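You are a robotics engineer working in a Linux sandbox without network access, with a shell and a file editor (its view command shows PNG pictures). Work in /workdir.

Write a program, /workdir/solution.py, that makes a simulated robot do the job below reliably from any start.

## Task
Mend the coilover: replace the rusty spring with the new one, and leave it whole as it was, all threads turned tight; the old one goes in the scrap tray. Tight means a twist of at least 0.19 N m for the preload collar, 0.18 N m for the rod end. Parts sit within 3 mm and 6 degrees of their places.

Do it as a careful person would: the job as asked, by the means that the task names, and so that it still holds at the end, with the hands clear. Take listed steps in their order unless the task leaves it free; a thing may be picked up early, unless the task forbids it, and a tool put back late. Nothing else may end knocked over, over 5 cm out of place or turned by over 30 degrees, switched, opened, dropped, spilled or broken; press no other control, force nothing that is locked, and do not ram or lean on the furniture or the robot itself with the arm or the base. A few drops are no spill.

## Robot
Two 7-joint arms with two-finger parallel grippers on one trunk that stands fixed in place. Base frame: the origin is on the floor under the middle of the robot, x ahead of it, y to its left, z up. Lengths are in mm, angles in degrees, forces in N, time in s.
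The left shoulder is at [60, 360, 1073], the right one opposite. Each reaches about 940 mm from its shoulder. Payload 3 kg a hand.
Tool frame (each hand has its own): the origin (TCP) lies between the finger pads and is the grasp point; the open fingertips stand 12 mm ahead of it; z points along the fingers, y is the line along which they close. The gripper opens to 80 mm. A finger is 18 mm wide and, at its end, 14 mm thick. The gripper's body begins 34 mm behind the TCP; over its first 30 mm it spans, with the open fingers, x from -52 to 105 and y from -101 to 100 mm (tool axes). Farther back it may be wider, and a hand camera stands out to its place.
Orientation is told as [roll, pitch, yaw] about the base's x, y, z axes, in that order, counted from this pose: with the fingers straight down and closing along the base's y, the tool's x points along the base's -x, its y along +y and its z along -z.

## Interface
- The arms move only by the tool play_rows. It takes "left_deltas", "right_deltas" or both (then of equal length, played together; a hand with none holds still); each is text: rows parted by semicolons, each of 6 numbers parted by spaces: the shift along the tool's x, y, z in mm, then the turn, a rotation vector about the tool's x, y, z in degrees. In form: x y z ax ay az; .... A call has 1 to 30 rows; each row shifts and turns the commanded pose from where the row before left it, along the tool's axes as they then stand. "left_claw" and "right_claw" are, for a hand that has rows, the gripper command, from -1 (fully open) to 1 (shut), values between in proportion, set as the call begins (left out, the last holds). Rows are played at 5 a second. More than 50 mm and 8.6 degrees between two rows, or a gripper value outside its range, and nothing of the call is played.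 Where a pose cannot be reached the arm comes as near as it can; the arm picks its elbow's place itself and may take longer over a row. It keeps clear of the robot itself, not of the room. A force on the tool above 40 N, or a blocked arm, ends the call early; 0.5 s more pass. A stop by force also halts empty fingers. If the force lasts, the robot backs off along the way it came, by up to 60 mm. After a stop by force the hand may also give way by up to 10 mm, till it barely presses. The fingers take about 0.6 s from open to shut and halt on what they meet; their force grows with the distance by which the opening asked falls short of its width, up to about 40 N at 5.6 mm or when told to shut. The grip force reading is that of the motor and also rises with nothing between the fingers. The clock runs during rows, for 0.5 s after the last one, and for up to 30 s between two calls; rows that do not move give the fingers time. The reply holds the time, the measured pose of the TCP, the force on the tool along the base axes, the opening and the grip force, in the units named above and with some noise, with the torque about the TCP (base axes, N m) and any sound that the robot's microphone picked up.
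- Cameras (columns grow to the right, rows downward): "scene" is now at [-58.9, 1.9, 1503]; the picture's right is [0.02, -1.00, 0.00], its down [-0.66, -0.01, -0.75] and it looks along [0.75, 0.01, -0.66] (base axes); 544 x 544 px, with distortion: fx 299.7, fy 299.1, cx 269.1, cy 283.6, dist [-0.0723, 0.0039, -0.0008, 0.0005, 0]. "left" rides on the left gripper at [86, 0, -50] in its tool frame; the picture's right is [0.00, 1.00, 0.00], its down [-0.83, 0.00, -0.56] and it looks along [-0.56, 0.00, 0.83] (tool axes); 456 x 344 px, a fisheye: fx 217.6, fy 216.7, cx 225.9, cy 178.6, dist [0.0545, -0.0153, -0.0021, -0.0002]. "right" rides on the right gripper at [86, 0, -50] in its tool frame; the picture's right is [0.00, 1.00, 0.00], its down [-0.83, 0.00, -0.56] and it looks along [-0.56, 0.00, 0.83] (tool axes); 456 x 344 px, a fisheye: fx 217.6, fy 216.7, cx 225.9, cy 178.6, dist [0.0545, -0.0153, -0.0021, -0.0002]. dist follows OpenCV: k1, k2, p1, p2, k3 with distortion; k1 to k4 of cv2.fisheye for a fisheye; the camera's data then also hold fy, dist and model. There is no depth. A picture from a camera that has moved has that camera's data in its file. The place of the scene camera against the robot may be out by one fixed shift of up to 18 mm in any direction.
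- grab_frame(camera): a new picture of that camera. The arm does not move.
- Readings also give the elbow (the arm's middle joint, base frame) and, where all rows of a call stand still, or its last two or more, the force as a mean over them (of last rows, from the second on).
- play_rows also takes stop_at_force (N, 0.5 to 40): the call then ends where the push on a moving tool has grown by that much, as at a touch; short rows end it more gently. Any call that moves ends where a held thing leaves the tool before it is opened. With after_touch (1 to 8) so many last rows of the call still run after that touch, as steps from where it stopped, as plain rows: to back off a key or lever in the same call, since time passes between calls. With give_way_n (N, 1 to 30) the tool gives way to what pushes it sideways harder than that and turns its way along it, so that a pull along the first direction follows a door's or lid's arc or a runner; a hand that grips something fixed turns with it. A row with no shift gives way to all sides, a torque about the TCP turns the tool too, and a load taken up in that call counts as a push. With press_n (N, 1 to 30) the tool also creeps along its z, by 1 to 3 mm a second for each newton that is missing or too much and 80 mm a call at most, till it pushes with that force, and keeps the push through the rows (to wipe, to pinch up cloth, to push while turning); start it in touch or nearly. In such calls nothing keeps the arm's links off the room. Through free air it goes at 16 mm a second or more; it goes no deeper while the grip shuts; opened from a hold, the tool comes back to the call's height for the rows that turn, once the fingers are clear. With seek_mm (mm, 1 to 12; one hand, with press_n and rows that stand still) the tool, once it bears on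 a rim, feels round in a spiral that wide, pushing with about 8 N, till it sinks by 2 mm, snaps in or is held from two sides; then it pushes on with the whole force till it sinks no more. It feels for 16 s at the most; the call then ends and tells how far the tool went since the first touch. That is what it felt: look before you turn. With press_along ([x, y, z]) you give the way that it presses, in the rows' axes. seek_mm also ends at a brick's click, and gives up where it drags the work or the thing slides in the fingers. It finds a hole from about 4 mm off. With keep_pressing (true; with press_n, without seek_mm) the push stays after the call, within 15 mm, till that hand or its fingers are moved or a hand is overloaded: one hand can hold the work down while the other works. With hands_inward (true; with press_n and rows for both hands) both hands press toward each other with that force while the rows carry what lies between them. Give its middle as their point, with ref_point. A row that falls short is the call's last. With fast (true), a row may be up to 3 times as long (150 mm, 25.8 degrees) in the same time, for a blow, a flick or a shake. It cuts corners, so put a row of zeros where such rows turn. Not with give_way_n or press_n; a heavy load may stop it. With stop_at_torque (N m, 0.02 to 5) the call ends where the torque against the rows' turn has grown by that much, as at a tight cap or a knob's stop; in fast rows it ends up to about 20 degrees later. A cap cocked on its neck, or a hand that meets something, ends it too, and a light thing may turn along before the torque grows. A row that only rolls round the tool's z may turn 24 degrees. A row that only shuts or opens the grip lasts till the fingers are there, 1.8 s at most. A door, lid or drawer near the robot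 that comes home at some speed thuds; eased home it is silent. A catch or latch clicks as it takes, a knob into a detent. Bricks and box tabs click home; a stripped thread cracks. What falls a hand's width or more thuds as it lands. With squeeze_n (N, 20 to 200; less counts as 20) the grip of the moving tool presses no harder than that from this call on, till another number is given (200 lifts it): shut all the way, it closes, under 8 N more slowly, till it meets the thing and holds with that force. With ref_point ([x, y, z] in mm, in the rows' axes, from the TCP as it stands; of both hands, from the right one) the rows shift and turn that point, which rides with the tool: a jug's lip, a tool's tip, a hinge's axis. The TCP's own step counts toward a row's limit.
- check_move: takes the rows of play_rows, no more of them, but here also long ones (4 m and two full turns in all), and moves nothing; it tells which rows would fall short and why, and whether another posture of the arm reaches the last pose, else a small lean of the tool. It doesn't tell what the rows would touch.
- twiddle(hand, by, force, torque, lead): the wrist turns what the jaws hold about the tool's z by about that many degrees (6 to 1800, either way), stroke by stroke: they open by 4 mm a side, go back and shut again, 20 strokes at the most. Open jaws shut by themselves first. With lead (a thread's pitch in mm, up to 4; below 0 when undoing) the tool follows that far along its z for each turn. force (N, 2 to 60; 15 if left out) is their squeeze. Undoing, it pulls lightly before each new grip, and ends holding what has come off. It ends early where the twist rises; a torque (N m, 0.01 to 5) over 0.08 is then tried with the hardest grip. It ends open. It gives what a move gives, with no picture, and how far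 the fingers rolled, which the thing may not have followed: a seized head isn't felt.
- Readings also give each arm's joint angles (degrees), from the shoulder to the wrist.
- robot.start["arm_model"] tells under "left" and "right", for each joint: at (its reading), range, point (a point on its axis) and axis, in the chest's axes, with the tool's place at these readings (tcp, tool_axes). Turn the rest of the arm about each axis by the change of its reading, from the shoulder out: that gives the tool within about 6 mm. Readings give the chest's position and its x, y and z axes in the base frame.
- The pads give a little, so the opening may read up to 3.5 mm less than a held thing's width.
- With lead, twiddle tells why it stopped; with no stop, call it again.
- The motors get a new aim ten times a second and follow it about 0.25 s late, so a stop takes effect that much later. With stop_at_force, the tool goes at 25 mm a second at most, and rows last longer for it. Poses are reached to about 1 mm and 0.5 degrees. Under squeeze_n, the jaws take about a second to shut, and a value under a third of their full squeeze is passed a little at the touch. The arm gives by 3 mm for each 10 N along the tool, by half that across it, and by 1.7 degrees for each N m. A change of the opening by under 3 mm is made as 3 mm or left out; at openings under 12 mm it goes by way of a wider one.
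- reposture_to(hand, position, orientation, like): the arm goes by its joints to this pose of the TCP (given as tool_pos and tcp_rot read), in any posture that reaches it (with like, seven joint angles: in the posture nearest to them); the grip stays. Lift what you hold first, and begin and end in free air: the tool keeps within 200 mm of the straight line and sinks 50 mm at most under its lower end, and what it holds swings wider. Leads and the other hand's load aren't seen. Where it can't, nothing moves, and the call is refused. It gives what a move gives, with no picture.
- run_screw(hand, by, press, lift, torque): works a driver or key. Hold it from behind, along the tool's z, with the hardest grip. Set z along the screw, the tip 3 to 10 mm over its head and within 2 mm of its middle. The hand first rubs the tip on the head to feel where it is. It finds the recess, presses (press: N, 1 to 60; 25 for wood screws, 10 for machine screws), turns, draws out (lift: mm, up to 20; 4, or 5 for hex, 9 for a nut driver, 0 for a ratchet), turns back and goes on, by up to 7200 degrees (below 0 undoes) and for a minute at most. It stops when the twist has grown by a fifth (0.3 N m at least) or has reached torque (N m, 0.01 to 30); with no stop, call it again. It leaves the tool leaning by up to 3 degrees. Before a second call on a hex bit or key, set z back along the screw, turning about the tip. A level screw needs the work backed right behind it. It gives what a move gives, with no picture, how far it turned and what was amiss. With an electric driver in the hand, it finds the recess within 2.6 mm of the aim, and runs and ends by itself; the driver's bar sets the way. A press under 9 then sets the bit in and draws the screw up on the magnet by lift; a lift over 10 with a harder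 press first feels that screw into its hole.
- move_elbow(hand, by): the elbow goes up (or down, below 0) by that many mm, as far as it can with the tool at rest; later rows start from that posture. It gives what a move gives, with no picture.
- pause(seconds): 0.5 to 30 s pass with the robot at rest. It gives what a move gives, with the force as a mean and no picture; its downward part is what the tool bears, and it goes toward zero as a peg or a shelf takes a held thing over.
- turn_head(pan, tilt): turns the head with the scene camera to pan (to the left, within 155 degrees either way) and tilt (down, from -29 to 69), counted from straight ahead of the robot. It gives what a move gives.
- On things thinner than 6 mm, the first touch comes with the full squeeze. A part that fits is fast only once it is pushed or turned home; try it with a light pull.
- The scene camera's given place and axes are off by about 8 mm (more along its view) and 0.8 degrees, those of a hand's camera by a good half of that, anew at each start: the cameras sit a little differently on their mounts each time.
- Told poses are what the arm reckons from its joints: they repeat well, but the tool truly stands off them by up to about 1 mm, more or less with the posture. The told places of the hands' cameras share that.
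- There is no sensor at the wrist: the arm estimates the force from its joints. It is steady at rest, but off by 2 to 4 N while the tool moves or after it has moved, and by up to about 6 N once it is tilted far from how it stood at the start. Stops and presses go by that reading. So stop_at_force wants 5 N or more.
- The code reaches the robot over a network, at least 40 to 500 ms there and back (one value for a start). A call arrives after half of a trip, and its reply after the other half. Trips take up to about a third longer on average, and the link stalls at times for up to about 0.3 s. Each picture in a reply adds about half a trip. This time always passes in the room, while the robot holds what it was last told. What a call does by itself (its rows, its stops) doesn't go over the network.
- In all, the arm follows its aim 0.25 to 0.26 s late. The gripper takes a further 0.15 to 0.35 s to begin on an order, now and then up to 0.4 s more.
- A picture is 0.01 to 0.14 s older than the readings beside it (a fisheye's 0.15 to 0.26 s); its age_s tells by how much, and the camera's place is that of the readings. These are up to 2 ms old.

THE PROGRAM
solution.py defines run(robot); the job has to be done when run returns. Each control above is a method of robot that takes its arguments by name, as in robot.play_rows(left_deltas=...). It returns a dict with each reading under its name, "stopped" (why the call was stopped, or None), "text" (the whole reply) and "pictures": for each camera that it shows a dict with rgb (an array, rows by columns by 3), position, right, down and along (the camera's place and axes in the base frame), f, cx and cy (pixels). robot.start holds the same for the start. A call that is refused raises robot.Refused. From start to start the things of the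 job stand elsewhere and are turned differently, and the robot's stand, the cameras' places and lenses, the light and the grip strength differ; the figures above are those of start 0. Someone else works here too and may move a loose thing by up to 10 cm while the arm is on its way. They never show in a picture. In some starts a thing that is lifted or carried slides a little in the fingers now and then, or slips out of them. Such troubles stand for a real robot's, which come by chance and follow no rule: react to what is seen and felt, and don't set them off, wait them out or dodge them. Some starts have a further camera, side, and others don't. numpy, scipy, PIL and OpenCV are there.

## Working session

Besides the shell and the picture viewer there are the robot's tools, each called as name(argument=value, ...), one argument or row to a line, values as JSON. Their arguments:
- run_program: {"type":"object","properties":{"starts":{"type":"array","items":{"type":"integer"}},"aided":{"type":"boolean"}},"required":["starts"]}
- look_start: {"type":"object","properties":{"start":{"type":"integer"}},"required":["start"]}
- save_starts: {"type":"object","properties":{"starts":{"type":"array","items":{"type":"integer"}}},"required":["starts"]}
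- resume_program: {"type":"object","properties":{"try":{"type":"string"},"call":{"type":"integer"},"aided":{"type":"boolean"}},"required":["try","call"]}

Start 0 reads:
time: 0.0
left_tool_pos: [595.8, 172.8, 1188.5]
left_tcp_rot: [0.0, 0.0, -0.1]
left_contact_force: [0.1, -0.1, 0.0]
left_ft_torque: [-0.01, 0.0, 0.01]
left_finger_gap: 80.0
left_finger_force: 0.1
left_joint angles: [14.1, 0.7, 5.2, 100.3, -0.1, 79.0, 19.2]
left_elbow: [141.8, 331.9, 1388.1]
right_tool_pos: [473.1, -254.9, 1170.4]
right_tcp_rot: [0.0, -0.1, 0.0]
right_contact_force: [0.0, 0.0, -0.1]
right_ft_torque: [0.01, 0.0, 0.0]
right_finger_gap: 80.0
right_finger_force: 0.1
right_joint angles: [5.8, -24.4, 7.2, 128.9, 3.0, 75.3, 11.5]
right_elbow: [3.1, -355.2, 1395.0]
chest position: [0.1, 0.1, 1072.9]
chest axes: [[1.0, -0.0004, 0.0], [0.0004, 1.0, 0.0], [0.0, 0.0, 1.0]]
head pan, tilt: [1.0, 41.6]
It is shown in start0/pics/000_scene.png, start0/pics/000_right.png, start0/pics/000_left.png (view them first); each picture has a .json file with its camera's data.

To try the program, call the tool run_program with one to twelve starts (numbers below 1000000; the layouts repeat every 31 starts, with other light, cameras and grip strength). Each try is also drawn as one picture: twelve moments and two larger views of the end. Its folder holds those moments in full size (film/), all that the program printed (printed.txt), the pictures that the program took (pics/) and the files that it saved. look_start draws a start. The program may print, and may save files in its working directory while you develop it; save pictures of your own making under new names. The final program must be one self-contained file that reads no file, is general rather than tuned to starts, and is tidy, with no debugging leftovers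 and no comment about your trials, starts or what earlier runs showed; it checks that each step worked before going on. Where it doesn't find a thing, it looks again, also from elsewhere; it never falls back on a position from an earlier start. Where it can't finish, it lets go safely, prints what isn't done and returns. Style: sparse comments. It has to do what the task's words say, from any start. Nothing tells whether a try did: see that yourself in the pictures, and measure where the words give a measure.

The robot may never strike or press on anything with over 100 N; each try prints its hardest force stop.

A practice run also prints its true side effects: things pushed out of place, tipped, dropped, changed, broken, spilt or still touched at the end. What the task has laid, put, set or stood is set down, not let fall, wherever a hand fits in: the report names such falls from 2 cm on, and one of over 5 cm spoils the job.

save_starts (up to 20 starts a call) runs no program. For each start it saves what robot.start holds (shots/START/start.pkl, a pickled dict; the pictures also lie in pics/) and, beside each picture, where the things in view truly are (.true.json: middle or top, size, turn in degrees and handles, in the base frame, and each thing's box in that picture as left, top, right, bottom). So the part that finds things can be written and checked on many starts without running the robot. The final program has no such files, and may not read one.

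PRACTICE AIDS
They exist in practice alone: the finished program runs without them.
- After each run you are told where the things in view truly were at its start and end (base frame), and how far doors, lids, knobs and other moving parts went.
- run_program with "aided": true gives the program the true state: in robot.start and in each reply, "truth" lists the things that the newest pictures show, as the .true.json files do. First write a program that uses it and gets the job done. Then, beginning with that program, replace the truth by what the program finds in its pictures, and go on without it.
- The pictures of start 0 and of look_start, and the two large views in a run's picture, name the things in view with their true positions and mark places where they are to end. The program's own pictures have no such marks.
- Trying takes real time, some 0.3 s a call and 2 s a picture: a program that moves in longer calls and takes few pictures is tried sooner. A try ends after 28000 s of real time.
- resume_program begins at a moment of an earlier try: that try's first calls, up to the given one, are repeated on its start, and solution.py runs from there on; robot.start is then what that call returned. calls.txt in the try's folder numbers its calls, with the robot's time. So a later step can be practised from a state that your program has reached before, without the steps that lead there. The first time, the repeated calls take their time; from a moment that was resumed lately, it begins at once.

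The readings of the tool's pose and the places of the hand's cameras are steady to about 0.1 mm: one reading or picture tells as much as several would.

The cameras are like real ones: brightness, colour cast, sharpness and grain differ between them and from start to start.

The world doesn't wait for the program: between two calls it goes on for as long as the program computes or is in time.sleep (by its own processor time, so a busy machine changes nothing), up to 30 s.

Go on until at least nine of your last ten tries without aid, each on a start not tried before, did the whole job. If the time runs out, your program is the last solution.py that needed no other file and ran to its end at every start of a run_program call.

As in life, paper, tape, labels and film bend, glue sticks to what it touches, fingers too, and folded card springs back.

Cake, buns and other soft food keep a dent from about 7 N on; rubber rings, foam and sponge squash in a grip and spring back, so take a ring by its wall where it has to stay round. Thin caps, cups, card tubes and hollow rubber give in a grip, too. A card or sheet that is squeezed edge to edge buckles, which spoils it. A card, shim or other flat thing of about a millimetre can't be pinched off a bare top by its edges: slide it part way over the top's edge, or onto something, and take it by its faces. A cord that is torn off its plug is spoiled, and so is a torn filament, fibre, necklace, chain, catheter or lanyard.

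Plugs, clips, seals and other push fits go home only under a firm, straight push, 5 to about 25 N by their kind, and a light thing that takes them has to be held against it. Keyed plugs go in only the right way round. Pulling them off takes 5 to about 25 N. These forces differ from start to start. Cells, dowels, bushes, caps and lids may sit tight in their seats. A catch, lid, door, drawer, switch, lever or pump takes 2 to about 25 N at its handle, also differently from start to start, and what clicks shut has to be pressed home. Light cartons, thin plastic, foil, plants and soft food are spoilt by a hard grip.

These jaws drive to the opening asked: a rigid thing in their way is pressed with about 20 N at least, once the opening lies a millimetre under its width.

```bash
cd /workdir && ls -laR . | head -50 && cat start0/pics/*.json && nproc && free -g && python3 -c "import cv2, scipy, numpy; print(cv2.__version__, scipy.__version__, numpy.__version__)"
```

```text
.:
total 16
drwxr-xr-x  4 agent agent 4096 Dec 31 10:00 .
drwxr-xr-x 22 root  root  4096 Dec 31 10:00 ..
drwxr-xr-x  2 agent agent 4096 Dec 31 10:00 pics
drwxr-xr-x  3 agent agent 4096 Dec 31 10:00 start0

./pics:
total 8
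drwxr-xr-x 2 agent agent 4096 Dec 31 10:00 .
drwxr-xr-x 4 agent agent 4096 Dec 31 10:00 ..

./start0:
total 12
drwxr-xr-x 3 agent agent 4096 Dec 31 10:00 .
drwxr-xr-x 4 agent agent 4096 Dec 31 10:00 ..
drwxr-xr-x 2 agent agent 4096 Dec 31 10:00 pics

./start0/pics:
total 868
drwxr-xr-x 2 agent agent   4096 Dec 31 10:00 .
drwxr-xr-x 3 agent agent   4096 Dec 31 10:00 ..
-rw-r--r-- 1 agent agent    270 Jan  1  1970 000_left.json
-rw-r--r-- 1 agent agent 235428 Jan  1  1970 000_left.png
-rw-r--r-- 1 agent agent    271 Jan  1  1970 000_right.json
-rw-r--r-- 1 agent agent 197818 Jan  1  1970 000_right.png
-rw-r--r-- 1 agent agent    273 Jan  1  1970 000_scene.json
-rw-r--r-- 1 agent agent 429284 Jan  1  1970 000_scene.png
{"position": [508.6, 174.0, 1238.7], "right": [0.0011, 1.0, -0.001], "down": [0.8278, -0.0004, 0.561], "along": [0.561, -0.0014, -0.8278], "f": 217.6, "cx": 225.9, "cy": 178.6, "fy": 216.7, "dist": [0.0545, -0.0153, -0.0021, -0.0002], "model": "fisheye", "age_s": 0.169}{"position": [386.1, -254.8, 1220.0], "right": [-0.0006, 1.0, -0.0008], "down": [0.827, 0.001, 0.5623], "along": [0.5623, -0.0004, -0.827], "f": 217.6, "cx": 225.9, "cy": 178.6, "fy": 216.7, "dist": [0.0545, -0.0153, -0.0021, -0.0002], "model": "fisheye", "age_s": 0.194}{"position": [-58.9, 1.9, 1503.0], "right": [0.0177, -0.9998, 0.0], "down": [-0.6644, -0.0118, -0.7473], "along": [0.7472, 0.0133, -0.6645], "f": 299.7, "cx": 269.1, "cy": 283.6, "fy": 299.1, "dist": [-0.0723, 0.0039, -0.0008, 0.0005, 0], "model": "radial", "age_s": 0.024}2
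               total        used        free      shared  buff/cache   available
Mem:               3           0           3           0           0           3
Swap:              0           0           0
4.12.0 1.16.1 2.3.5
```

View /workdir/start0/pics/000_scene.png

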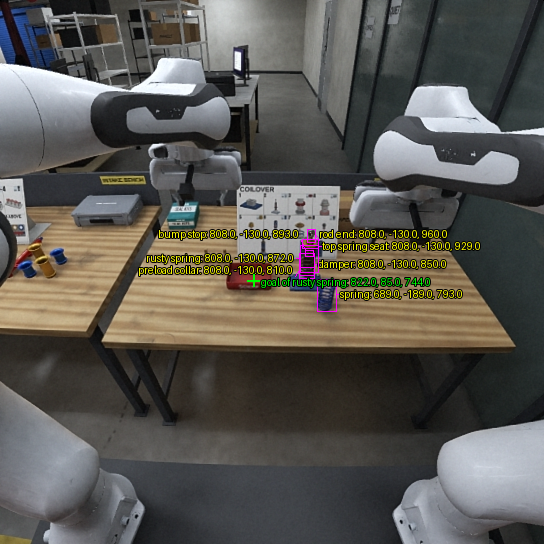

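View /workdir/start0/pics/000_right.png

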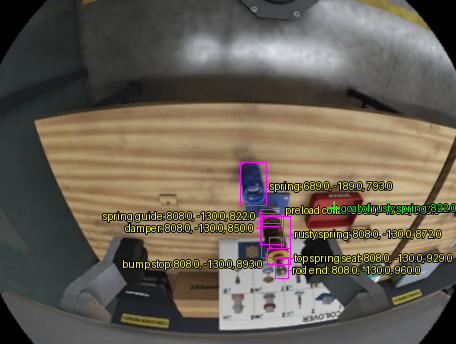

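View /workdir/start0/pics/000_left.png

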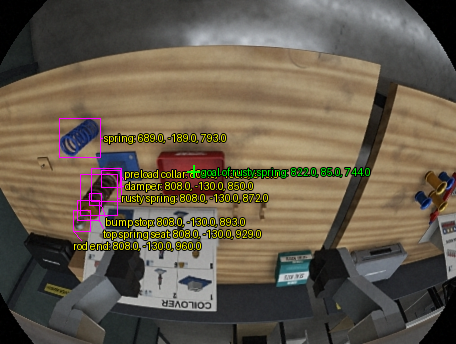

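save_starts(
  starts=[0,1,2,3,4,5,6,7,8,9,10,11,12,13,14,15],
)

```text
shots/0: start.pkl, pics/000_scene.true.json, pics/000_right.true.json, pics/000_left.true.json
shots/1: start.pkl, pics/000_scene.true.json, pics/000_right.true.json, pics/000_left.true.json
shots/2: start.pkl, pics/000_scene.true.json, pics/000_right.true.json, pics/000_left.true.json
shots/3: start.pkl, pics/000_scene.true.json, pics/000_right.true.json, pics/000_left.true.json
shots/4: start.pkl, pics/000_scene.true.json, pics/000_right.true.json, pics/000_left.true.json
shots/5: start.pkl, pics/000_scene.true.json, pics/000_right.true.json, pics/000_left.true.json
shots/6: start.pkl, pics/000_scene.true.json, pics/000_right.true.json, pics/000_left.true.json
shots/7: start.pkl, pics/000_scene.true.json, pics/000_right.true.json, pics/000_left.true.json
shots/8: start.pkl, pics/000_scene.true.json, pics/000_right.true.json, pics/000_left.true.json
shots/9: start.pkl, pics/000_scene.true.json, pics/000_right.true.json, pics/000_left.true.json
shots/10: start.pkl, pics/000_scene.true.json, pics/000_right.true.json, pics/000_left.true.json
shots/11: start.pkl, pics/000_scene.true.json, pics/000_right.true.json, pics/000_left.true.json
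shots/12: start.pkl, pics/000_scene.true.json, pics/000_right.true.json, pics/000_left.true.json
shots/13: start.pkl, pics/000_scene.true.json, pics/000_right.true.json, pics/000_left.true.json
shots/14: start.pkl, pics/000_scene.true.json, pics/000_right.true.json, pics/000_left.true.json
shots/15: start.pkl, pics/000_scene.true.json, pics/000_right.true.json, pics/000_left.true.json
```

```bash
cd /workdir && ls -la shots/0 shots/0/pics shots/1/pics && cat shots/0/pics/000_scene.true.json && python3 -c "
import pickle
s=pickle.load(open('shots/0/start.pkl','rb'))
for k,v in s.items():
    if k=='pictures':
        for c,p in v.items():
            print(c,{a:(b if a!='rgb' else b.shape) for a,b in p.items()})
    else: print(k,':',v)
"
```

```text
shots/0:
total 1804
drwxr-xr-x  3 agent agent    4096 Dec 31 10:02 .
drwxr-xr-x 18 agent agent    4096 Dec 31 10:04 ..
drwxr-xr-x  2 agent agent    4096 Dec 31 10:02 pics
-rw-r--r--  1 agent agent 1834011 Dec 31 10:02 start.pkl

shots/0/pics:
total 888
drwxr-xr-x 2 agent agent   4096 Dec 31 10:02 .
drwxr-xr-x 3 agent agent   4096 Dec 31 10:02 ..
-rw-r--r-- 1 agent agent    270 Jan  1  1970 000_left.json
-rw-r--r-- 1 agent agent 234247 Jan  1  1970 000_left.png
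-rw-r--r-- 1 agent agent   1440 Jan  1  1970 000_left.true.json
-rw-r--r-- 1 agent agent    271 Jan  1  1970 000_right.json
-rw-r--r-- 1 agent agent 193668 Jan  1  1970 000_right.png
-rw-r--r-- 1 agent agent   1477 Jan  1  1970 000_right.true.json
-rw-r--r-- 1 agent agent    273 Jan  1  1970 000_scene.json
-rw-r--r-- 1 agent agent 438713 Jan  1  1970 000_scene.png
-rw-r--r-- 1 agent agent   1448 Jan  1  1970 000_scene.true.json

shots/1/pics:
total 868
drwxr-xr-x 2 agent agent   4096 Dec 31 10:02 .
drwxr-xr-x 3 agent agent   4096 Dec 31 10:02 ..
-rw-r--r-- 1 agent agent    272 Jan  1  1970 000_left.json
-rw-r--r-- 1 agent agent 238548 Jan  1  1970 000_left.png
-rw-r--r-- 1 agent agent   1466 Jan  1  1970 000_left.true.json
-rw-r--r-- 1 agent agent    273 Jan  1  1970 000_right.json
-rw-r--r-- 1 agent agent 223403 Jan  1  1970 000_right.png
-rw-r--r-- 1 agent agent   1420 Jan  1  1970 000_right.true.json
-rw-r--r-- 1 agent agent    272 Jan  1  1970 000_scene.json
-rw-r--r-- 1 agent agent 385971 Jan  1  1970 000_scene.png
-rw-r--r-- 1 agent agent   1420 Jan  1  1970 000_scene.true.json
{"time_s": 0.0, "things": [{"name": "damper", "centre": [808.0, -130.0, 850.0], "size": [54.0, 54.0, 196.0], "yaw": -90.0, "tilt": 0, "foot_top_z": [752.0, 948.0], "box": [299, 253, 314, 278]}, {"name": "spring guide", "centre": [808.0, -130.0, 822.0], "size": [53.0, 53.0, 13.0], "yaw": -89.0, "tilt": 0, "foot_top_z": [816.0, 829.0]}, {"name": "bump stop", "centre": [808.0, -130.0, 893.0], "size": [28.0, 28.0, 23.0], "yaw": -90.0, "tilt": 0, "foot_top_z": [882.0, 905.0], "box": [305, 250, 313, 256]}, {"name": "spring", "centre": [689.0, -189.0, 793.0], "size": [56.0, 56.0, 109.0], "yaw": 127.0, "tilt": 0, "foot_top_z": [739.0, 848.0], "box": [317, 279, 336, 311]}, {"name": "top spring seat",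 "centre": [808.0, -130.0, 929.0], "size": [53.0, 53.0, 19.0], "yaw": -90.0, "tilt": 0, "foot_top_z": [920.0, 939.0], "box": [302, 239, 318, 248]}, {"name": "preload collar", "centre": [808.0, -130.0, 810.0], "size": [54.0, 54.0, 12.0], "yaw": -90.0, "tilt": 0, "foot_top_z": [804.0, 816.0], "box": [299, 267, 314, 275]}, {"name": "rod end", "centre": [808.0, -130.0, 960.0], "size": [26.0, 16.0, 43.0], "yaw": -90.0, "tilt": 0, "foot_top_z": [939.0, 982.0], "box": [307, 229, 315, 242]}, {"name": "rusty spring", "centre": [808.0, -130.0, 872.0], "size": [56.0, 56.0, 109.0], "yaw": -90.0, "tilt": 0, "foot_top_z": [818.0, 927.0], "box": [300, 245, 318, 272]}, {"name": "scrap", "top": [822.0, 85.0, 744.0], "size": [164.0, 114.0], "yaw": -90.0}]}stopped : None
text : time: 0.0
left_tool_pos: [595.8, 172.8, 1188.5]
left_tcp_rot: [0.0, 0.0, -0.1]
left_contact_force: [0.1, -0.1, 0.0]
left_ft_torque: [-0.01, 0.0, 0.01]
left_finger_gap: 80.0
left_finger_force: 0.1
left_joint angles: [14.1, 0.7, 5.2, 100.3, -0.1, 79.0, 19.2]
left_elbow: [141.8, 331.9, 1388.1]
right_tool_pos: [473.1, -254.9, 1170.4]
right_tcp_rot: [0.0, -0.1, 0.0]
right_contact_force: [0.0, 0.0, -0.1]
right_ft_torque: [0.01, 0.0, 0.0]
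right_finger_gap: 80.0
right_finger_force: 0.1
right_joint angles: [5.8, -24.4, 7.2, 128.9, 3.0, 75.3, 11.5]
right_elbow: [3.1, -355.2, 1395.0]
chest position: [0.1, 0.1, 1072.9]
chest axes: [[1.0, -0.0004, 0.0], [0.0004, 1.0, 0.0], [0.0, 0.0, 1.0]]
head pan, tilt: [1.0, 41.6]
time : 0.0
left_tool_pos : [595.8, 172.8, 1188.5]
left_tcp_rot : [0.0, 0.0, -0.1]
left_contact_force : [0.1, -0.1, 0.0]
left_ft_torque : [-0.01, 0.0, 0.01]
left_finger_gap : 80.0
left_finger_force : 0.1
left_joint angles : [14.1, 0.7, 5.2, 100.3, -0.1, 79.0, 19.2]
left_elbow : [141.8, 331.9, 1388.1]
right_tool_pos : [473.1, -254.9, 1170.4]
right_tcp_rot : [0.0, -0.1, 0.0]
right_contact_force : [0.0, 0.0, -0.1]
right_ft_torque : [0.01, 0.0, 0.0]
right_finger_gap : 80.0
right_finger_force : 0.1
right_joint angles : [5.8, -24.4, 7.2, 128.9, 3.0, 75.3, 11.5]
right_elbow : [3.1, -355.2, 1395.0]
chest position : [0.1, 0.1, 1072.9]
chest axes : [[1.0, -0.0004, 0.0], [0.0004, 1.0, 0.0], [0.0, 0.0, 1.0]]
head pan, tilt : [1.0, 41.6]
scene {'position': array([ -58.9,    1.9, 1503. ]), 'right': array([ 0.0177, -0.9998,  0.    ]), 'down': array([-0.6644, -0.0118, -0.7473]), 'along': array([ 0.7472,  0.0133, -0.6645]), 'f': 299.7, 'cx': 269.1, 'cy': 283.6, 'fy': 299.1, 'dist': array([-0.0723,  0.0039, -0.0008,  0.0005,  0.    ]), 'model': 'radial', 'age_s': 0.024, 'rgb': (544, 544, 3)}
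right {'position': array([ 386.1, -254.8, 1220. ]), 'right': array([-6.e-04,  1.e+00, -8.e-04]), 'down': array([0.827 , 0.001 , 0.5623]), 'along': array([ 5.623e-01, -4.000e-04, -8.270e-01]), 'f': 217.6, 'cx': 225.9, 'cy': 178.6, 'fy': 216.7, 'dist': array([ 0.0545, -0.0153, -0.0021, -0.0002]), 'model': 'fisheye', 'age_s': 0.194, 'rgb': (344, 456, 3)}
left {'position': array([ 508.6,  174. , 1238.7]), 'right': array([ 0.0011,  1.    , -0.001 ]), 'down': array([ 8.278e-01, -4.000e-04,  5.610e-01]), 'along': array([ 0.561 , -0.0014, -0.8278]), 'f': 217.6, 'cx': 225.9, 'cy': 178.6, 'fy': 216.7, 'dist': array([ 0.0545, -0.0153, -0.0021, -0.0002]), 'model': 'fisheye', 'age_s': 0.169, 'rgb': (344, 456, 3)}
arm_model : {'left': {'at': [14.09, 0.75, 5.16, 100.29, -0.08, 78.95, 19.23], 'range': [[-164.0, 164.0], [-99.0, 99.0], [-164.0, 164.0], [6.0, 174.0], [-164.0, 164.0], [-33.0, 179.0], [-209.0, 119.0]], 'point': [[60.0, 360.0, 0.0], [60.0, 360.0, 0.0], [64.0, 359.0, 316.0], [141.9, 331.8, 314.9], [512.6, 202.3, 322.4], [512.6, 202.3, 322.4], [595.7, 173.3, 215.4]], 'axis': [[0.0, 0.0, -1.0], [0.2435, 0.9699, 0.0], [-0.0127, 0.0032, -0.9999], [0.3297, 0.9441, -0.0012], [-0.9265, 0.3239, 0.1914], [0.33, 0.944, 0.0001], [-0.0002, 0.0, 1.0]], 'slides': [False, False, False, False, False, False, False], 'tcp': [595.7, 173.3, 115.4], 'tool_axes': [[-1.0, 0.0006, -0.0002], [0.0006, 1.0, 0.0], [0.0002, 0.0, -1.0]]}, 'right': {'at': [5.82, -24.38, 7.18, 128.87, 3.01, 75.28, 11.54], 'range': [[-164.0, 164.0], [-99.0, 99.0], [-164.0, 164.0], [6.0, 174.0], [-164.0, 164.0], [-33.0, 179.0], [-209.0, 119.0]], 'point': [[60.0, -360.0, 0.0], [60.0, -360.0, 0.0], [-69.8, -373.2, 287.8], [3.3, -355.4, 321.6], [386.8, -272.2, 304.2], [386.8, -272.2, 304.2], [473.2, -254.6, 197.4]], 'axis': [[0.0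, 0.0, 1.0], [-0.1015, 0.9948, 0.0], [-0.4107, -0.0419, 0.9108], [-0.2139, 0.9755, -0.0516], [0.9478, 0.1945, -0.2528], [-0.2012, 0.9796, -0.0007], [0.0016, -0.0004, -1.0]], 'slides': [False, False, False, False, False, False, False], 'tcp': [473.3, -254.6, 97.4], 'tool_axes': [[-1.0, -0.0012, -0.0015], [-0.0012, 1.0, -0.0004], [0.0016, -0.0004, -1.0]]}}
```

```bash
cd /workdir && mkdir -p tmp && cat > tmp/summ.py <<'E'
import json,glob,pickle,sys
for s in range(0,40):
    T={}
    fs=glob.glob(f'shots/{s}/pics/*.true.json')
    if not fs: continue
    for f in fs:
        for t in json.load(open(f))['things']: T[t['name']]=t
    st=pickle.load(open(f'shots/{s}/start.pkl','rb'))
    print('---',s,list(st['pictures']),st['left_tool_pos'],st['right_tool_pos'],st['left_tcp_rot'],st['right_tcp_rot'],st['chest position'],st['head pan, tilt'])
    for n,t in sorted(T.items()):
        print('   ',n,t.get('centre',t.get('top')),t['size'],t['yaw'],t.get('tilt'),t.get('foot_top_z'))
E
python3 tmp/summ.py
```

```text
--- 0 ['scene', 'right', 'left'] [595.8, 172.8, 1188.5] [473.1, -254.9, 1170.4] [0.0, 0.0, -0.1] [0.0, -0.1, 0.0] [0.1, 0.1, 1072.9] [1.0, 41.6]
    bump stop [808.0, -130.0, 893.0] [28.0, 28.0, 23.0] -90.0 0 [882.0, 905.0]
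    damper [808.0, -130.0, 850.0] [54.0, 54.0, 196.0] -90.0 0 [752.0, 948.0]
    preload collar [808.0, -130.0, 810.0] [54.0, 54.0, 12.0] -90.0 0 [804.0, 816.0]
    rod end [808.0, -130.0, 960.0] [26.0, 16.0, 43.0] -90.0 0 [939.0, 982.0]
    rusty spring [808.0, -130.0, 872.0] [56.0, 56.0, 109.0] -90.0 0 [818.0, 927.0]
    scrap [822.0, 85.0, 744.0] [164.0, 114.0] -90.0 None None
    spring [689.0, -189.0, 793.0] [56.0, 56.0, 109.0] 127.0 0 [739.0, 848.0]
    spring guide [808.0, -130.0, 822.0] [53.0, 53.0, 13.0] -89.0 0 [816.0, 829.0]
    top spring seat [808.0, -130.0, 929.0] [53.0, 53.0, 19.0] -90.0 0 [920.0, 939.0]
--- 1 ['scene', 'right', 'left'] [609.1, 197.7, 1176.1] [575.3, -297.9, 1226.1] [0.0, 0.0, 0.0] [0.0, 0.0, 0.1] [0.0, 0.1, 1073.1] [-0.2, 42.3]
    bump stop [808.0, -130.0, 893.0] [28.0, 28.0, 23.0] -90.0 0 [882.0, 905.0]
    damper [808.0, -130.0, 850.0] [54.0, 54.0, 196.0] -90.0 0 [752.0, 948.0]
    preload collar [808.0, -130.0, 810.0] [54.0, 54.0, 12.0] -90.0 0 [804.0, 816.0]
    rod end [808.0, -130.0, 960.0] [26.0, 16.0, 43.0] -90.0 0 [939.0, 982.0]
    rusty spring [808.0, -130.0, 872.0] [56.0, 56.0, 109.0] -90.0 0 [818.0, 927.0]
    scrap [822.0, 85.0, 744.0] [164.0, 114.0] -90.0 None None
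    spring [676.0, -203.0, 793.0] [56.0, 56.0, 109.0] -172.0 0 [739.0, 848.0]
    spring guide [808.0, -130.0, 822.0] [53.0, 53.0, 13.0] -89.0 0 [816.0, 829.0]
    top spring seat [808.0, -130.0, 929.0] [53.0, 53.0, 19.0] -90.0 0 [920.0, 939.0]
--- 2 ['scene', 'right', 'left'] [496.2, 180.4, 1136.5] [514.0, -292.9, 1174.5] [0.0, 0.1, 0.0] [0.0, 0.0, -0.1] [0.0, 0.2, 1073.1] [4.1, 44.6]
    bump stop [808.0, -130.0, 893.0] [28.0, 28.0, 23.0] -90.0 0 [882.0, 905.0]
    damper [808.0, -130.0, 850.0] [54.0, 54.0, 196.0] -90.0 0 [752.0, 948.0]
    preload collar [808.0, -130.0, 810.0] [54.0, 54.0, 12.0] -90.0 0 [804.0, 816.0]
    rod end [808.0, -130.0, 960.0] [26.0, 16.0, 43.0] -90.0 0 [939.0, 982.0]
    rusty spring [808.0, -130.0, 872.0] [56.0, 56.0, 109.0] -90.0 0 [818.0, 927.0]
    scrap [822.0, 85.0, 744.0] [164.0, 114.0] -90.0 None None
    spring [652.0, -166.0, 793.0] [56.0, 56.0, 109.0] -59.0 0 [739.0, 848.0]
    spring guide [808.0, -130.0, 822.0] [53.0, 53.0, 13.0] -89.0 0 [816.0, 829.0]
    top spring seat [808.0, -130.0, 929.0] [53.0, 53.0, 19.0] -90.0 0 [920.0, 939.0]
--- 3 ['scene', 'right', 'left'] [565.5, 164.3, 1209.9] [526.7, -264.8, 1229.1] [0.0, 0.0, -0.1] [0.0, 0.0, 0.0] [0.1, -0.0, 1073.0] [-1.8, 39.8]
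    bump stop [808.0, -130.0, 893.0] [28.0, 28.0, 23.0] -90.0 0 [882.0, 905.0]
    damper [808.0, -130.0, 850.0] [54.0, 54.0, 196.0] -90.0 0 [752.0, 948.0]
    preload collar [808.0, -130.0, 810.0] [54.0, 54.0, 12.0] -90.0 0 [804.0, 816.0]
    rod end [808.0, -130.0, 960.0] [26.0, 16.0, 43.0] -90.0 0 [939.0, 982.0]
    rusty spring [808.0, -130.0, 872.0] [56.0, 56.0, 109.0] -90.0 0 [818.0, 927.0]
    scrap [822.0, 85.0, 744.0] [164.0, 114.0] -90.0 None None
    spring [680.0, -213.0, 793.0] [56.0, 56.0, 109.0] -76.0 0 [739.0, 848.0]
    top spring seat [808.0, -130.0, 929.0] [53.0, 53.0, 19.0] -90.0 0 [920.0, 939.0]
--- 4 ['scene', 'right', 'left'] [594.8, 114.7, 1226.1] [508.7, -229.9, 1160.2] [0.0, 0.0, -0.1] [0.0, 0.0, -0.1] [-0.1, 0.0, 1073.2] [3.2, 35.6]
    bump stop [808.0, -130.0, 893.0] [28.0, 28.0, 23.0] -90.0 0 [882.0, 905.0]
    damper [808.0, -130.0, 850.0] [54.0, 54.0, 196.0] -90.0 0 [752.0, 948.0]
    preload collar [808.0, -130.0, 810.0] [54.0, 54.0, 12.0] -90.0 0 [804.0, 816.0]
    rod end [808.0, -130.0, 960.0] [26.0, 16.0, 43.0] -90.0 0 [939.0, 982.0]
    rusty spring [808.0, -130.0, 872.0] [56.0, 56.0, 109.0] -90.0 0 [818.0, 927.0]
    scrap [822.0, 85.0, 744.0] [164.0, 114.0] -90.0 None None
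    spring [703.0, -33.0, 793.0] [56.0, 56.0, 109.0] -5.0 0 [739.0, 848.0]
    spring guide [808.0, -130.0, 822.0] [53.0, 53.0, 13.0] -89.0 0 [816.0, 829.0]
    top spring seat [808.0, -130.0, 929.0] [53.0, 53.0, 19.0] -90.0 0 [920.0, 939.0]
--- 5 ['scene', 'right', 'left'] [527.5, 126.8, 1159.6] [484.3, -247.8, 1188.6] [0.0, 0.0, -0.1] [0.0, 0.0, 0.0] [-0.1, 0.0, 1073.1] [-8.4, 43.6]
    bump stop [808.0, -130.0, 893.0] [28.0, 28.0, 23.0] -90.0 0 [882.0, 905.0]
    damper [808.0, -130.0, 850.0] [54.0, 54.0, 196.0] -90.0 0 [752.0, 948.0]
    preload collar [808.0, -130.0, 810.0] [54.0, 54.0, 12.0] -90.0 0 [804.0, 816.0]
    rod end [808.0, -130.0, 960.0] [26.0, 16.0, 43.0] -90.0 0 [939.0, 982.0]
    rusty spring [808.0, -130.0, 872.0] [56.0, 56.0, 109.0] -90.0 0 [818.0, 927.0]
    scrap [822.0, 85.0, 744.0] [164.0, 114.0] -90.0 None None
    spring [688.0, -59.0, 793.0] [56.0, 56.0, 109.0] -58.0 0 [739.0, 848.0]
    spring guide [808.0, -130.0, 822.0] [53.0, 53.0, 13.0] -89.0 0 [816.0, 829.0]
    top spring seat [808.0, -130.0, 929.0] [53.0, 53.0, 19.0] -90.0 0 [920.0, 939.0]
--- 6 ['scene', 'right', 'left'] [533.1, 123.6, 1206.6] [574.7, -311.8, 1187.3] [0.1, 0.0, 0.0] [0.0, 0.0, 0.0] [-0.0, -0.3, 1072.8] [-0.6, 37.6]
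    bump stop [808.0, -180.0, 893.0] [28.0, 28.0, 23.0] -90.0 0 [882.0, 905.0]
    damper [808.0, -180.0, 850.0] [54.0, 54.0, 196.0] -90.0 0 [752.0, 948.0]
    preload collar [808.0, -180.0, 810.0] [54.0, 54.0, 12.0] -90.0 0 [804.0, 816.0]
    rod end [808.0, -180.0, 960.0] [26.0, 16.0, 43.0] -90.0 0 [939.0, 982.0]
    rusty spring [808.0, -180.0, 872.0] [56.0, 56.0, 109.0] -90.0 0 [818.0, 927.0]
    scrap [822.0, 35.0, 744.0] [164.0, 114.0] -90.0 None None
    spring [922.0, -318.0, 793.0] [56.0, 56.0, 109.0] 36.0 0 [739.0, 848.0]
    top spring seat [808.0, -180.0, 929.0] [53.0, 53.0, 19.0] -90.0 0 [920.0, 939.0]
--- 7 ['scene', 'right', 'left'] [523.6, 66.3, 1209.6] [415.5, -355.0, 1221.2] [0.0, 0.0, 0.0] [0.0, 0.0, 0.0] [-0.1, 0.0, 1073.1] [-2.2, 40.2]
    bump stop [808.0, -230.0, 893.0] [28.0, 28.0, 23.0] -90.0 0 [882.0, 905.0]
    damper [808.0, -230.0, 850.0] [54.0, 54.0, 196.0] -90.0 0 [752.0, 948.0]
    preload collar [808.0, -230.0, 810.0] [54.0, 54.0, 12.0] -90.0 0 [804.0, 816.0]
    rod end [808.0, -230.0, 960.0] [26.0, 16.0, 43.0] -90.0 0 [939.0, 982.0]
    rusty spring [808.0, -230.0, 872.0] [56.0, 56.0, 109.0] -90.0 0 [818.0, 927.0]
    scrap [822.0, -15.0, 744.0] [164.0, 114.0] -90.0 None None
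    spring [916.0, -349.0, 793.0] [56.0, 56.0, 109.0] 55.0 0 [739.0, 848.0]
    top spring seat [808.0, -230.0, 929.0] [53.0, 53.0, 19.0] -90.0 0 [920.0, 939.0]
--- 8 ['scene', 'right', 'left'] [542.5, 131.7, 1171.4] [489.9, -287.3, 1151.0] [0.0, 0.0, 0.0] [0.0, -0.1, 0.0] [0.0, 0.1, 1073.0] [-9.3, 43.9]
    bump stop [808.0, -180.0, 893.0] [28.0, 28.0, 23.0] -90.0 0 [882.0, 905.0]
    damper [808.0, -180.0, 850.0] [54.0, 54.0, 196.0] -90.0 0 [752.0, 948.0]
    preload collar [808.0, -180.0, 810.0] [54.0, 54.0, 12.0] -90.0 0 [804.0, 816.0]
    rod end [808.0, -180.0, 960.0] [26.0, 16.0, 43.0] -90.0 0 [939.0, 982.0]
    rusty spring [808.0, -180.0, 872.0] [56.0, 56.0, 109.0] -90.0 0 [818.0, 927.0]
    scrap [822.0, 35.0, 744.0] [164.0, 114.0] -90.0 None None
    spring [766.0, -353.0, 793.0] [56.0, 56.0, 109.0] -48.0 0 [739.0, 848.0]
    spring guide [808.0, -180.0, 822.0] [53.0, 53.0, 13.0] -89.0 0 [816.0, 829.0]
    top spring seat [808.0, -180.0, 929.0] [53.0, 53.0, 19.0] -90.0 0 [920.0, 939.0]
--- 9 ['scene', 'right', 'left'] [600.8, 237.1, 1123.1] [568.7, -305.6, 1206.2] [0.0, 0.0, 0.0] [-0.1, 0.0, 0.0] [-0.1, -0.0, 1073.0] [0.5, 39.2]
    bump stop [808.0, -130.0, 893.0] [28.0, 28.0, 23.0] -90.0 0 [882.0, 905.0]
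    damper [808.0, -130.0, 850.0] [54.0, 54.0, 196.0] -90.0 0 [752.0, 948.0]
    preload collar [808.0, -130.0, 810.0] [54.0, 54.0, 12.0] -90.0 0 [804.0, 816.0]
    rod end [808.0, -130.0, 960.0] [26.0, 16.0, 43.0] -90.0 0 [939.0, 982.0]
    rusty spring [808.0, -130.0, 872.0] [56.0, 56.0, 109.0] -90.0 0 [818.0, 927.0]
    scrap [822.0, 85.0, 744.0] [164.0, 114.0] -90.0 None None
    spring [638.0, -201.0, 793.0] [56.0, 56.0, 109.0] 82.0 0 [739.0, 848.0]
    spring guide [808.0, -130.0, 822.0] [53.0, 53.0, 13.0] -89.0 0 [816.0, 829.0]
    top spring seat [808.0, -130.0, 929.0] [53.0, 53.0, 19.0] -90.0 0 [920.0, 939.0]
--- 10 ['scene', 'right', 'left'] [549.5, 148.8, 1131.2] [587.1, -309.9, 1155.6] [0.0, 0.0, -0.1] [0.0, 0.0, 0.0] [-0.0, -0.1, 1073.0] [2.4, 26.9]
    bump stop [808.0, -130.0, 893.0] [28.0, 28.0, 23.0] -90.0 0 [882.0, 905.0]
    damper [808.0, -130.0, 850.0] [54.0, 54.0, 196.0] -90.0 0 [752.0, 948.0]
    preload collar [808.0, -130.0, 810.0] [54.0, 54.0, 12.0] -90.0 0 [804.0, 816.0]
    rod end [808.0, -130.0, 960.0] [26.0, 16.0, 43.0] -90.0 0 [939.0, 982.0]
    rusty spring [808.0, -130.0, 872.0] [56.0, 56.0, 109.0] -90.0 0 [818.0, 927.0]
    scrap [822.0, 85.0, 744.0] [164.0, 114.0] -90.0 None None
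    spring [827.0, -311.0, 793.0] [56.0, 56.0, 109.0] -68.0 0 [739.0, 848.0]
    spring guide [808.0, -130.0, 822.0] [53.0, 53.0, 13.0] -89.0 0 [816.0, 829.0]
    top spring seat [808.0, -130.0, 929.0] [53.0, 53.0, 19.0] -90.0 0 [920.0, 939.0]
--- 11 ['scene', 'right', 'left'] [500.6, 125.6, 1154.5] [604.3, -346.1, 1213.9] [0.0, 0.0, -0.1] [0.0, 0.1, 0.0] [-0.2, 0.2, 1073.1] [10.6, 24.9]
    bump stop [808.0, -130.0, 893.0] [28.0, 28.0, 23.0] -90.0 0 [882.0, 905.0]
    damper [808.0, -130.0, 850.0] [54.0, 54.0, 196.0] -90.0 0 [752.0, 948.0]
    preload collar [808.0, -130.0, 810.0] [54.0, 54.0, 12.0] -90.0 0 [804.0, 816.0]
    rod end [808.0, -130.0, 960.0] [26.0, 16.0, 43.0] -90.0 0 [939.0, 982.0]
    rusty spring [808.0, -130.0, 872.0] [56.0, 56.0, 109.0] -90.0 0 [818.0, 927.0]
    scrap [822.0, 85.0, 744.0] [164.0, 114.0] -90.0 None None
    spring [840.0, -296.0, 793.0] [56.0, 56.0, 109.0] 46.0 0 [739.0, 848.0]
    spring guide [808.0, -130.0, 822.0] [53.0, 53.0, 13.0] -89.0 0 [816.0, 829.0]
    top spring seat [808.0, -130.0, 929.0] [53.0, 53.0, 19.0] -90.0 0 [920.0, 939.0]
--- 12 ['scene', 'right', 'left'] [661.8, 147.7, 1136.2] [467.6, -305.2, 1128.1] [0.0, 0.0, 0.0] [0.0, 0.0, -0.1] [0.0, -0.2, 1073.0] [-0.6, 29.0]
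    bump stop [808.0, -130.0, 893.0] [28.0, 28.0, 23.0] -90.0 0 [882.0, 905.0]
    damper [808.0, -130.0, 850.0] [54.0, 54.0, 196.0] -90.0 0 [752.0, 948.0]
    preload collar [808.0, -130.0, 810.0] [54.0, 54.0, 12.0] -90.0 0 [804.0, 816.0]
    rod end [808.0, -130.0, 960.0] [26.0, 16.0, 43.0] -90.0 0 [939.0, 982.0]
    rusty spring [808.0, -130.0, 872.0] [56.0, 56.0, 109.0] -90.0 0 [818.0, 927.0]
    scrap [822.0, 85.0, 744.0] [164.0, 114.0] -90.0 None None
    scrap tray [822.0, 85.0, 760.0] [170.0, 120.0, 40.0] -90.0 0 [740.0, 780.0]
    spring [697.0, -188.0, 793.0] [56.0, 56.0, 109.0] 50.0 0 [739.0, 848.0]
    spring guide [808.0, -130.0, 822.0] [53.0, 53.0, 13.0] -89.0 0 [816.0, 829.0]
    top spring seat [808.0, -130.0, 929.0] [53.0, 53.0, 19.0] -90.0 0 [920.0, 939.0]
--- 13 ['scene', 'right', 'left'] [526.9, 174.0, 1191.4] [527.6, -334.0, 1173.0] [0.1, 0.0, 0.1] [0.0, 0.0, 0.0] [0.1, 0.0, 1072.9] [-4.3, 29.1]
    bump stop [808.0, -130.0, 893.0] [28.0, 28.0, 23.0] -90.0 0 [882.0, 905.0]
    damper [808.0, -130.0, 850.0] [54.0, 54.0, 196.0] -90.0 0 [752.0, 948.0]
    preload collar [808.0, -130.0, 810.0] [54.0, 54.0, 12.0] -90.0 0 [804.0, 816.0]
    rod end [808.0, -130.0, 960.0] [26.0, 16.0, 43.0] -90.0 0 [939.0, 982.0]
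    rusty spring [808.0, -130.0, 872.0] [56.0, 56.0, 109.0] -90.0 0 [818.0, 927.0]
    scrap [822.0, 85.0, 744.0] [164.0, 114.0] -90.0 None None
    spring [717.0, -266.0, 793.0] [56.0, 56.0, 109.0] -101.0 0 [739.0, 848.0]
    spring guide [808.0, -130.0, 822.0] [53.0, 53.0, 13.0] -89.0 0 [816.0, 829.0]
    top spring seat [808.0, -130.0, 929.0] [53.0, 53.0, 19.0] -90.0 0 [920.0, 939.0]
--- 14 ['scene', 'right', 'left'] [650.3, 146.8, 1174.9] [466.7, -333.7, 1133.9] [0.0, 0.1, 0.0] [0.0, -0.1, 0.0] [0.1, -0.0, 1073.0] [-4.1, 37.4]
    bump stop [808.0, -180.0, 893.0] [28.0, 28.0, 23.0] -90.0 0 [882.0, 905.0]
    damper [808.0, -180.0, 850.0] [54.0, 54.0, 196.0] -90.0 0 [752.0, 948.0]
    preload collar [808.0, -180.0, 810.0] [54.0, 54.0, 12.0] -90.0 0 [804.0, 816.0]
    rod end [808.0, -180.0, 960.0] [26.0, 16.0, 43.0] -90.0 0 [939.0, 982.0]
    rusty spring [808.0, -180.0, 872.0] [56.0, 56.0, 109.0] -90.0 0 [818.0, 927.0]
    scrap [822.0, 35.0, 744.0] [164.0, 114.0] -90.0 None None
    spring [815.0, -340.0, 793.0] [56.0, 56.0, 109.0] -133.0 0 [739.0, 848.0]
    spring guide [808.0, -180.0, 822.0] [53.0, 53.0, 13.0] -89.0 0 [816.0, 829.0]
    top spring seat [808.0, -180.0, 929.0] [53.0, 53.0, 19.0] -90.0 0 [920.0, 939.0]
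--- 15 ['scene', 'right', 'left'] [592.9, 39.9, 1137.9] [445.3, -348.9, 1168.1] [0.0, 0.1, 0.0] [0.0, 0.0, -0.1] [-0.0, -0.1, 1073.0] [3.7, 43.8]
    bump stop [808.0, -230.0, 893.0] [28.0, 28.0, 23.0] -90.0 0 [882.0, 905.0]
    damper [808.0, -230.0, 850.0] [54.0, 54.0, 196.0] -90.0 0 [752.0, 948.0]
    preload collar [808.0, -230.0, 810.0] [54.0, 54.0, 12.0] -90.0 0 [804.0, 816.0]
    rod end [808.0, -230.0, 960.0] [26.0, 16.0, 43.0] -90.0 0 [939.0, 982.0]
    rusty spring [808.0, -230.0, 872.0] [56.0, 56.0, 109.0] -90.0 0 [818.0, 927.0]
    scrap [822.0, -15.0, 744.0] [164.0, 114.0] -90.0 None None
    spring [962.0, -377.0, 793.0] [56.0, 56.0, 109.0] -28.0 0 [739.0, 848.0]
    spring guide [808.0, -230.0, 822.0] [53.0, 53.0, 13.0] -89.0 0 [816.0, 829.0]
    top spring seat [808.0, -230.0, 929.0] [53.0, 53.0, 19.0] -90.0 0 [920.0, 939.0]
```

```bash
cd /workdir && python3 -c "
from PIL import Image
im=Image.open('shots/0/pics/000_scene.png').crop((200,170,370,330)).resize((1020,960),Image.LANCZOS); im.save('tmp/a.png')
W=Image.new('RGB',(4*400,4*300))
for s in range(16):
    W.paste(Image.open(f'shots/{s}/pics/000_scene.png').crop((70,120,470,420)),((s%4)*400,(s//4)*300))
W.save('tmp/b.png')
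"
```

```text
(no output)
```

View /workdir/tmp/a.png

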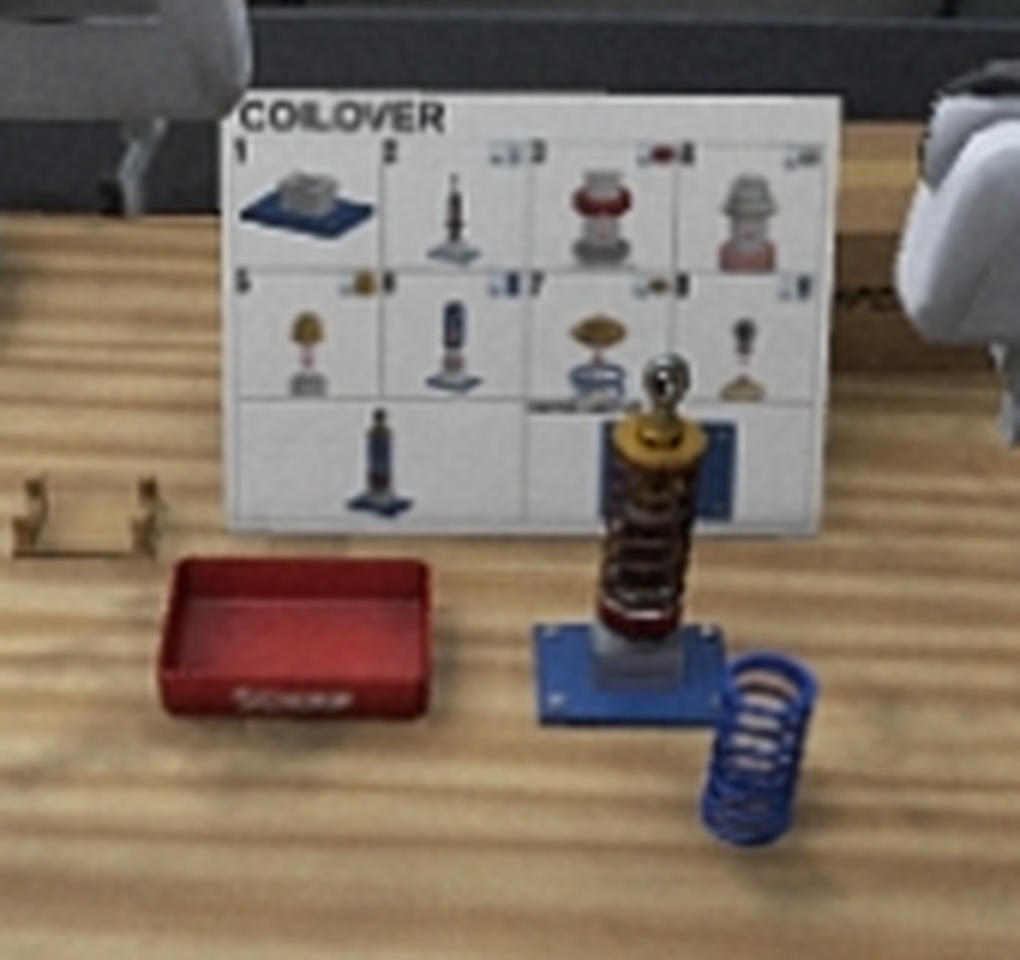

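View /workdir/tmp/b.png

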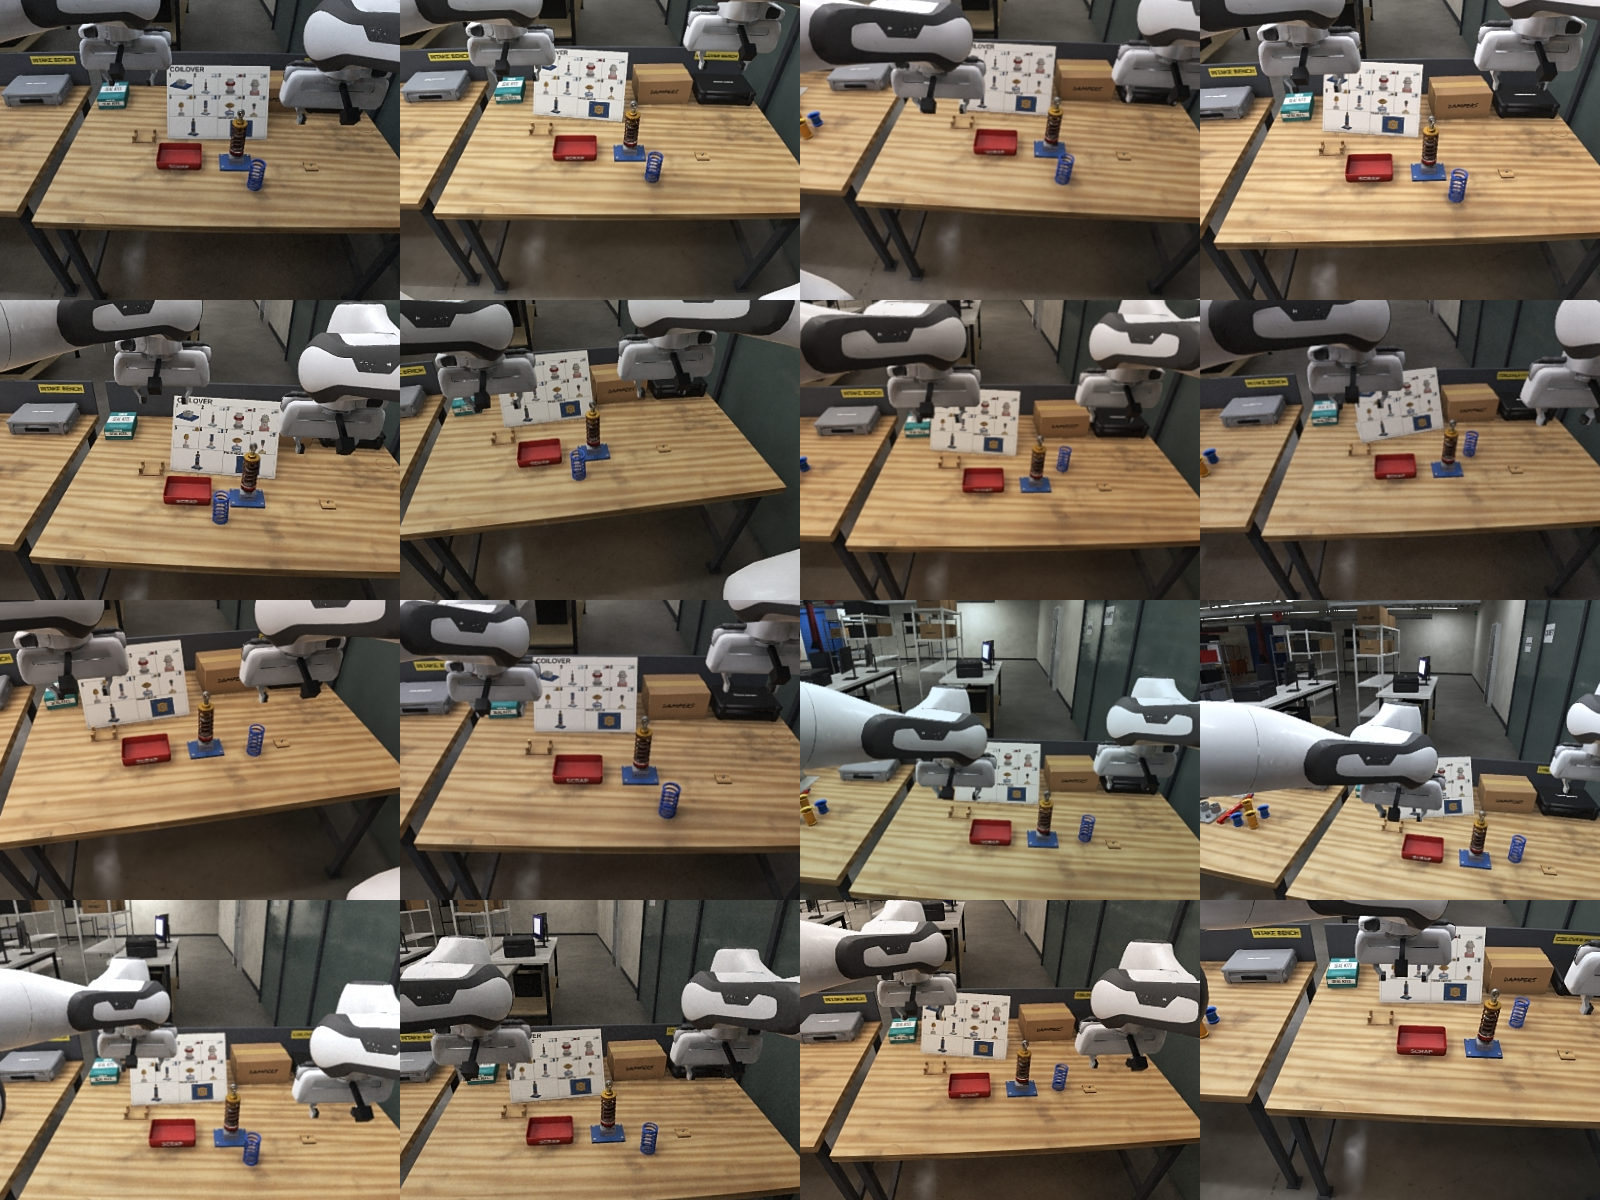

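```bash
cd /workdir && cat > tmp/base.py <<'E'
import numpy as np, cv2, pickle
from scipy.spatial.transform import Rotation as Rot
DOWN = np.diag([-1.0, 1.0, -1.0])
def rpy_to_R(rpy): return Rot.from_euler('xyz', rpy, degrees=True).as_matrix() @ DOWN
def aim(yaw, lean=0.0):
    return rpy_to_R([0, -lean, yaw])
class Arm:
    def __init__(s, robot, hand):
        s.robot, s.hand = robot, hand
        s.take(robot.start); s.sync()
    def take(s, r):
        h = s.hand; s.r = r
        s.p = np.array(r[h+'_tool_pos'], float); s.R = rpy_to_R(r[h+'_tcp_rot'])
        s.F = np.array(r[h+'_contact_force']); s.T = np.array(r[h+'_ft_torque']); s.gap = r[h+'_finger_gap']; s.q = r[h+'_joint angles']
        return r
    def sync(s): s.cp, s.cR = s.p.copy(), s.R.copy()
    def show(s, tag=''):
        print(tag, 't', s.r['time'], 'p', s.p, 'rpy', s.r[s.hand+'_tcp_rot'], 'F', s.F, 'T', s.T, 'gap', s.gap, s.r[s.hand+'_finger_force'], 'q', s.q, 'stop', s.r['stopped'])
        extra = [l for l in s.r['text'].split('\n') if not l.startswith(('left_','right_','chest','head','time'))]
        if extra: print('    ', extra)
    def rows(s, p, R, step=40, astep=8):
        rv = Rot.from_matrix(s.cR.T @ R).as_rotvec()
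        n = int(max(1, np.ceil(np.linalg.norm(p-s.cp)/step), np.ceil(np.degrees(np.linalg.norm(rv))/astep)))
        out = []; Rc = s.cR
        for i in range(n):
            out.append(np.r_[Rc.T @ (p-s.cp)/n, np.degrees(rv)/n]); Rc = Rc @ Rot.from_rotvec(rv/n).as_matrix()
        return out
    def play(s, rows, claw=None, **kw):
        kw[s.hand+'_deltas'] = '; '.join(' '.join('%.3f' % v for v in r) for r in rows)
        if claw is not None: kw[s.hand+'_claw'] = claw
        return s.take(s.robot.play_rows(**kw))
    def move(s, p, R=None, step=40, astep=8, still=0, **kw):
        p = np.array(p, float); R = s.cR if R is None else R
        rows = s.rows(p, R, step, astep) + [np.zeros(6)]*still
        for i in range(0, len(rows), 30):
            r = s.play(rows[i:i+30], **kw)
            if r['stopped']:
                s.sync(); return r
        s.cp, s.cR = p, R
        return r
    def grip(s, gap, n=3, **kw):
        return s.play([np.zeros(6)]*n, claw=float(np.clip(1-gap/40, -1, 1)), **kw)
    def look(s, name=None, cam=None):
        cam = cam or s.hand
        r = s.robot.grab_frame(camera=cam)
        pic = r['pictures'][cam]
        if name:
            pickle.dump(dict(pic=pic, truth=r.get('truth'), p=s.p, R=s.R, gap=s.gap), open(name+'.pkl', 'wb'))
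        s.truth = {t['name']: t for t in (r.get('truth') or [])} if not isinstance(r.get('truth'), dict) else r.get('truth')
        return pic
E
cat tmp/base.py > solution.py; cat >> solution.py <<'E'
def run(robot):
    print(robot.start.get('truth'))
    a = Arm(robot, 'right')
    r = a.move([700,-160,1000], aim(17,30), still=2); a.show('1'); print(r['text'], list(r['pictures'])); a.look('v1')
    a.move([740,-150,990], aim(17,30), still=2); a.show('2'); a.look('v2')
    a.move([808,-130,1010], aim(0,0), still=2); a.show('3'); a.look('v3')
    a.move([808,-130,1060], aim(0,0), still=2); a.show('3b'); a.look('v3b')
    a.move([830,-20,1050], aim(20,30), still=2); a.show('chart'); a.look('v4')
    a.move([740,-400,1050], aim(0,0), still=2); a.show('4'); a.look('v5')
    a.move([740,-420,820], aim(0,0), still=2); a.show('5'); a.look('v6')
    a.move([700,-420,800], aim(0,20), still=2); a.show('6'); a.look('v7')
    a.move([780,-300,950], aim(70,20), still=2); a.show('7'); a.look('v8')
    a.move([790,-230,860], aim(80,30), still=2); a.show('8'); a.look('v9')
    a.look('s1','scene')
E
```

```text
(no output)
```

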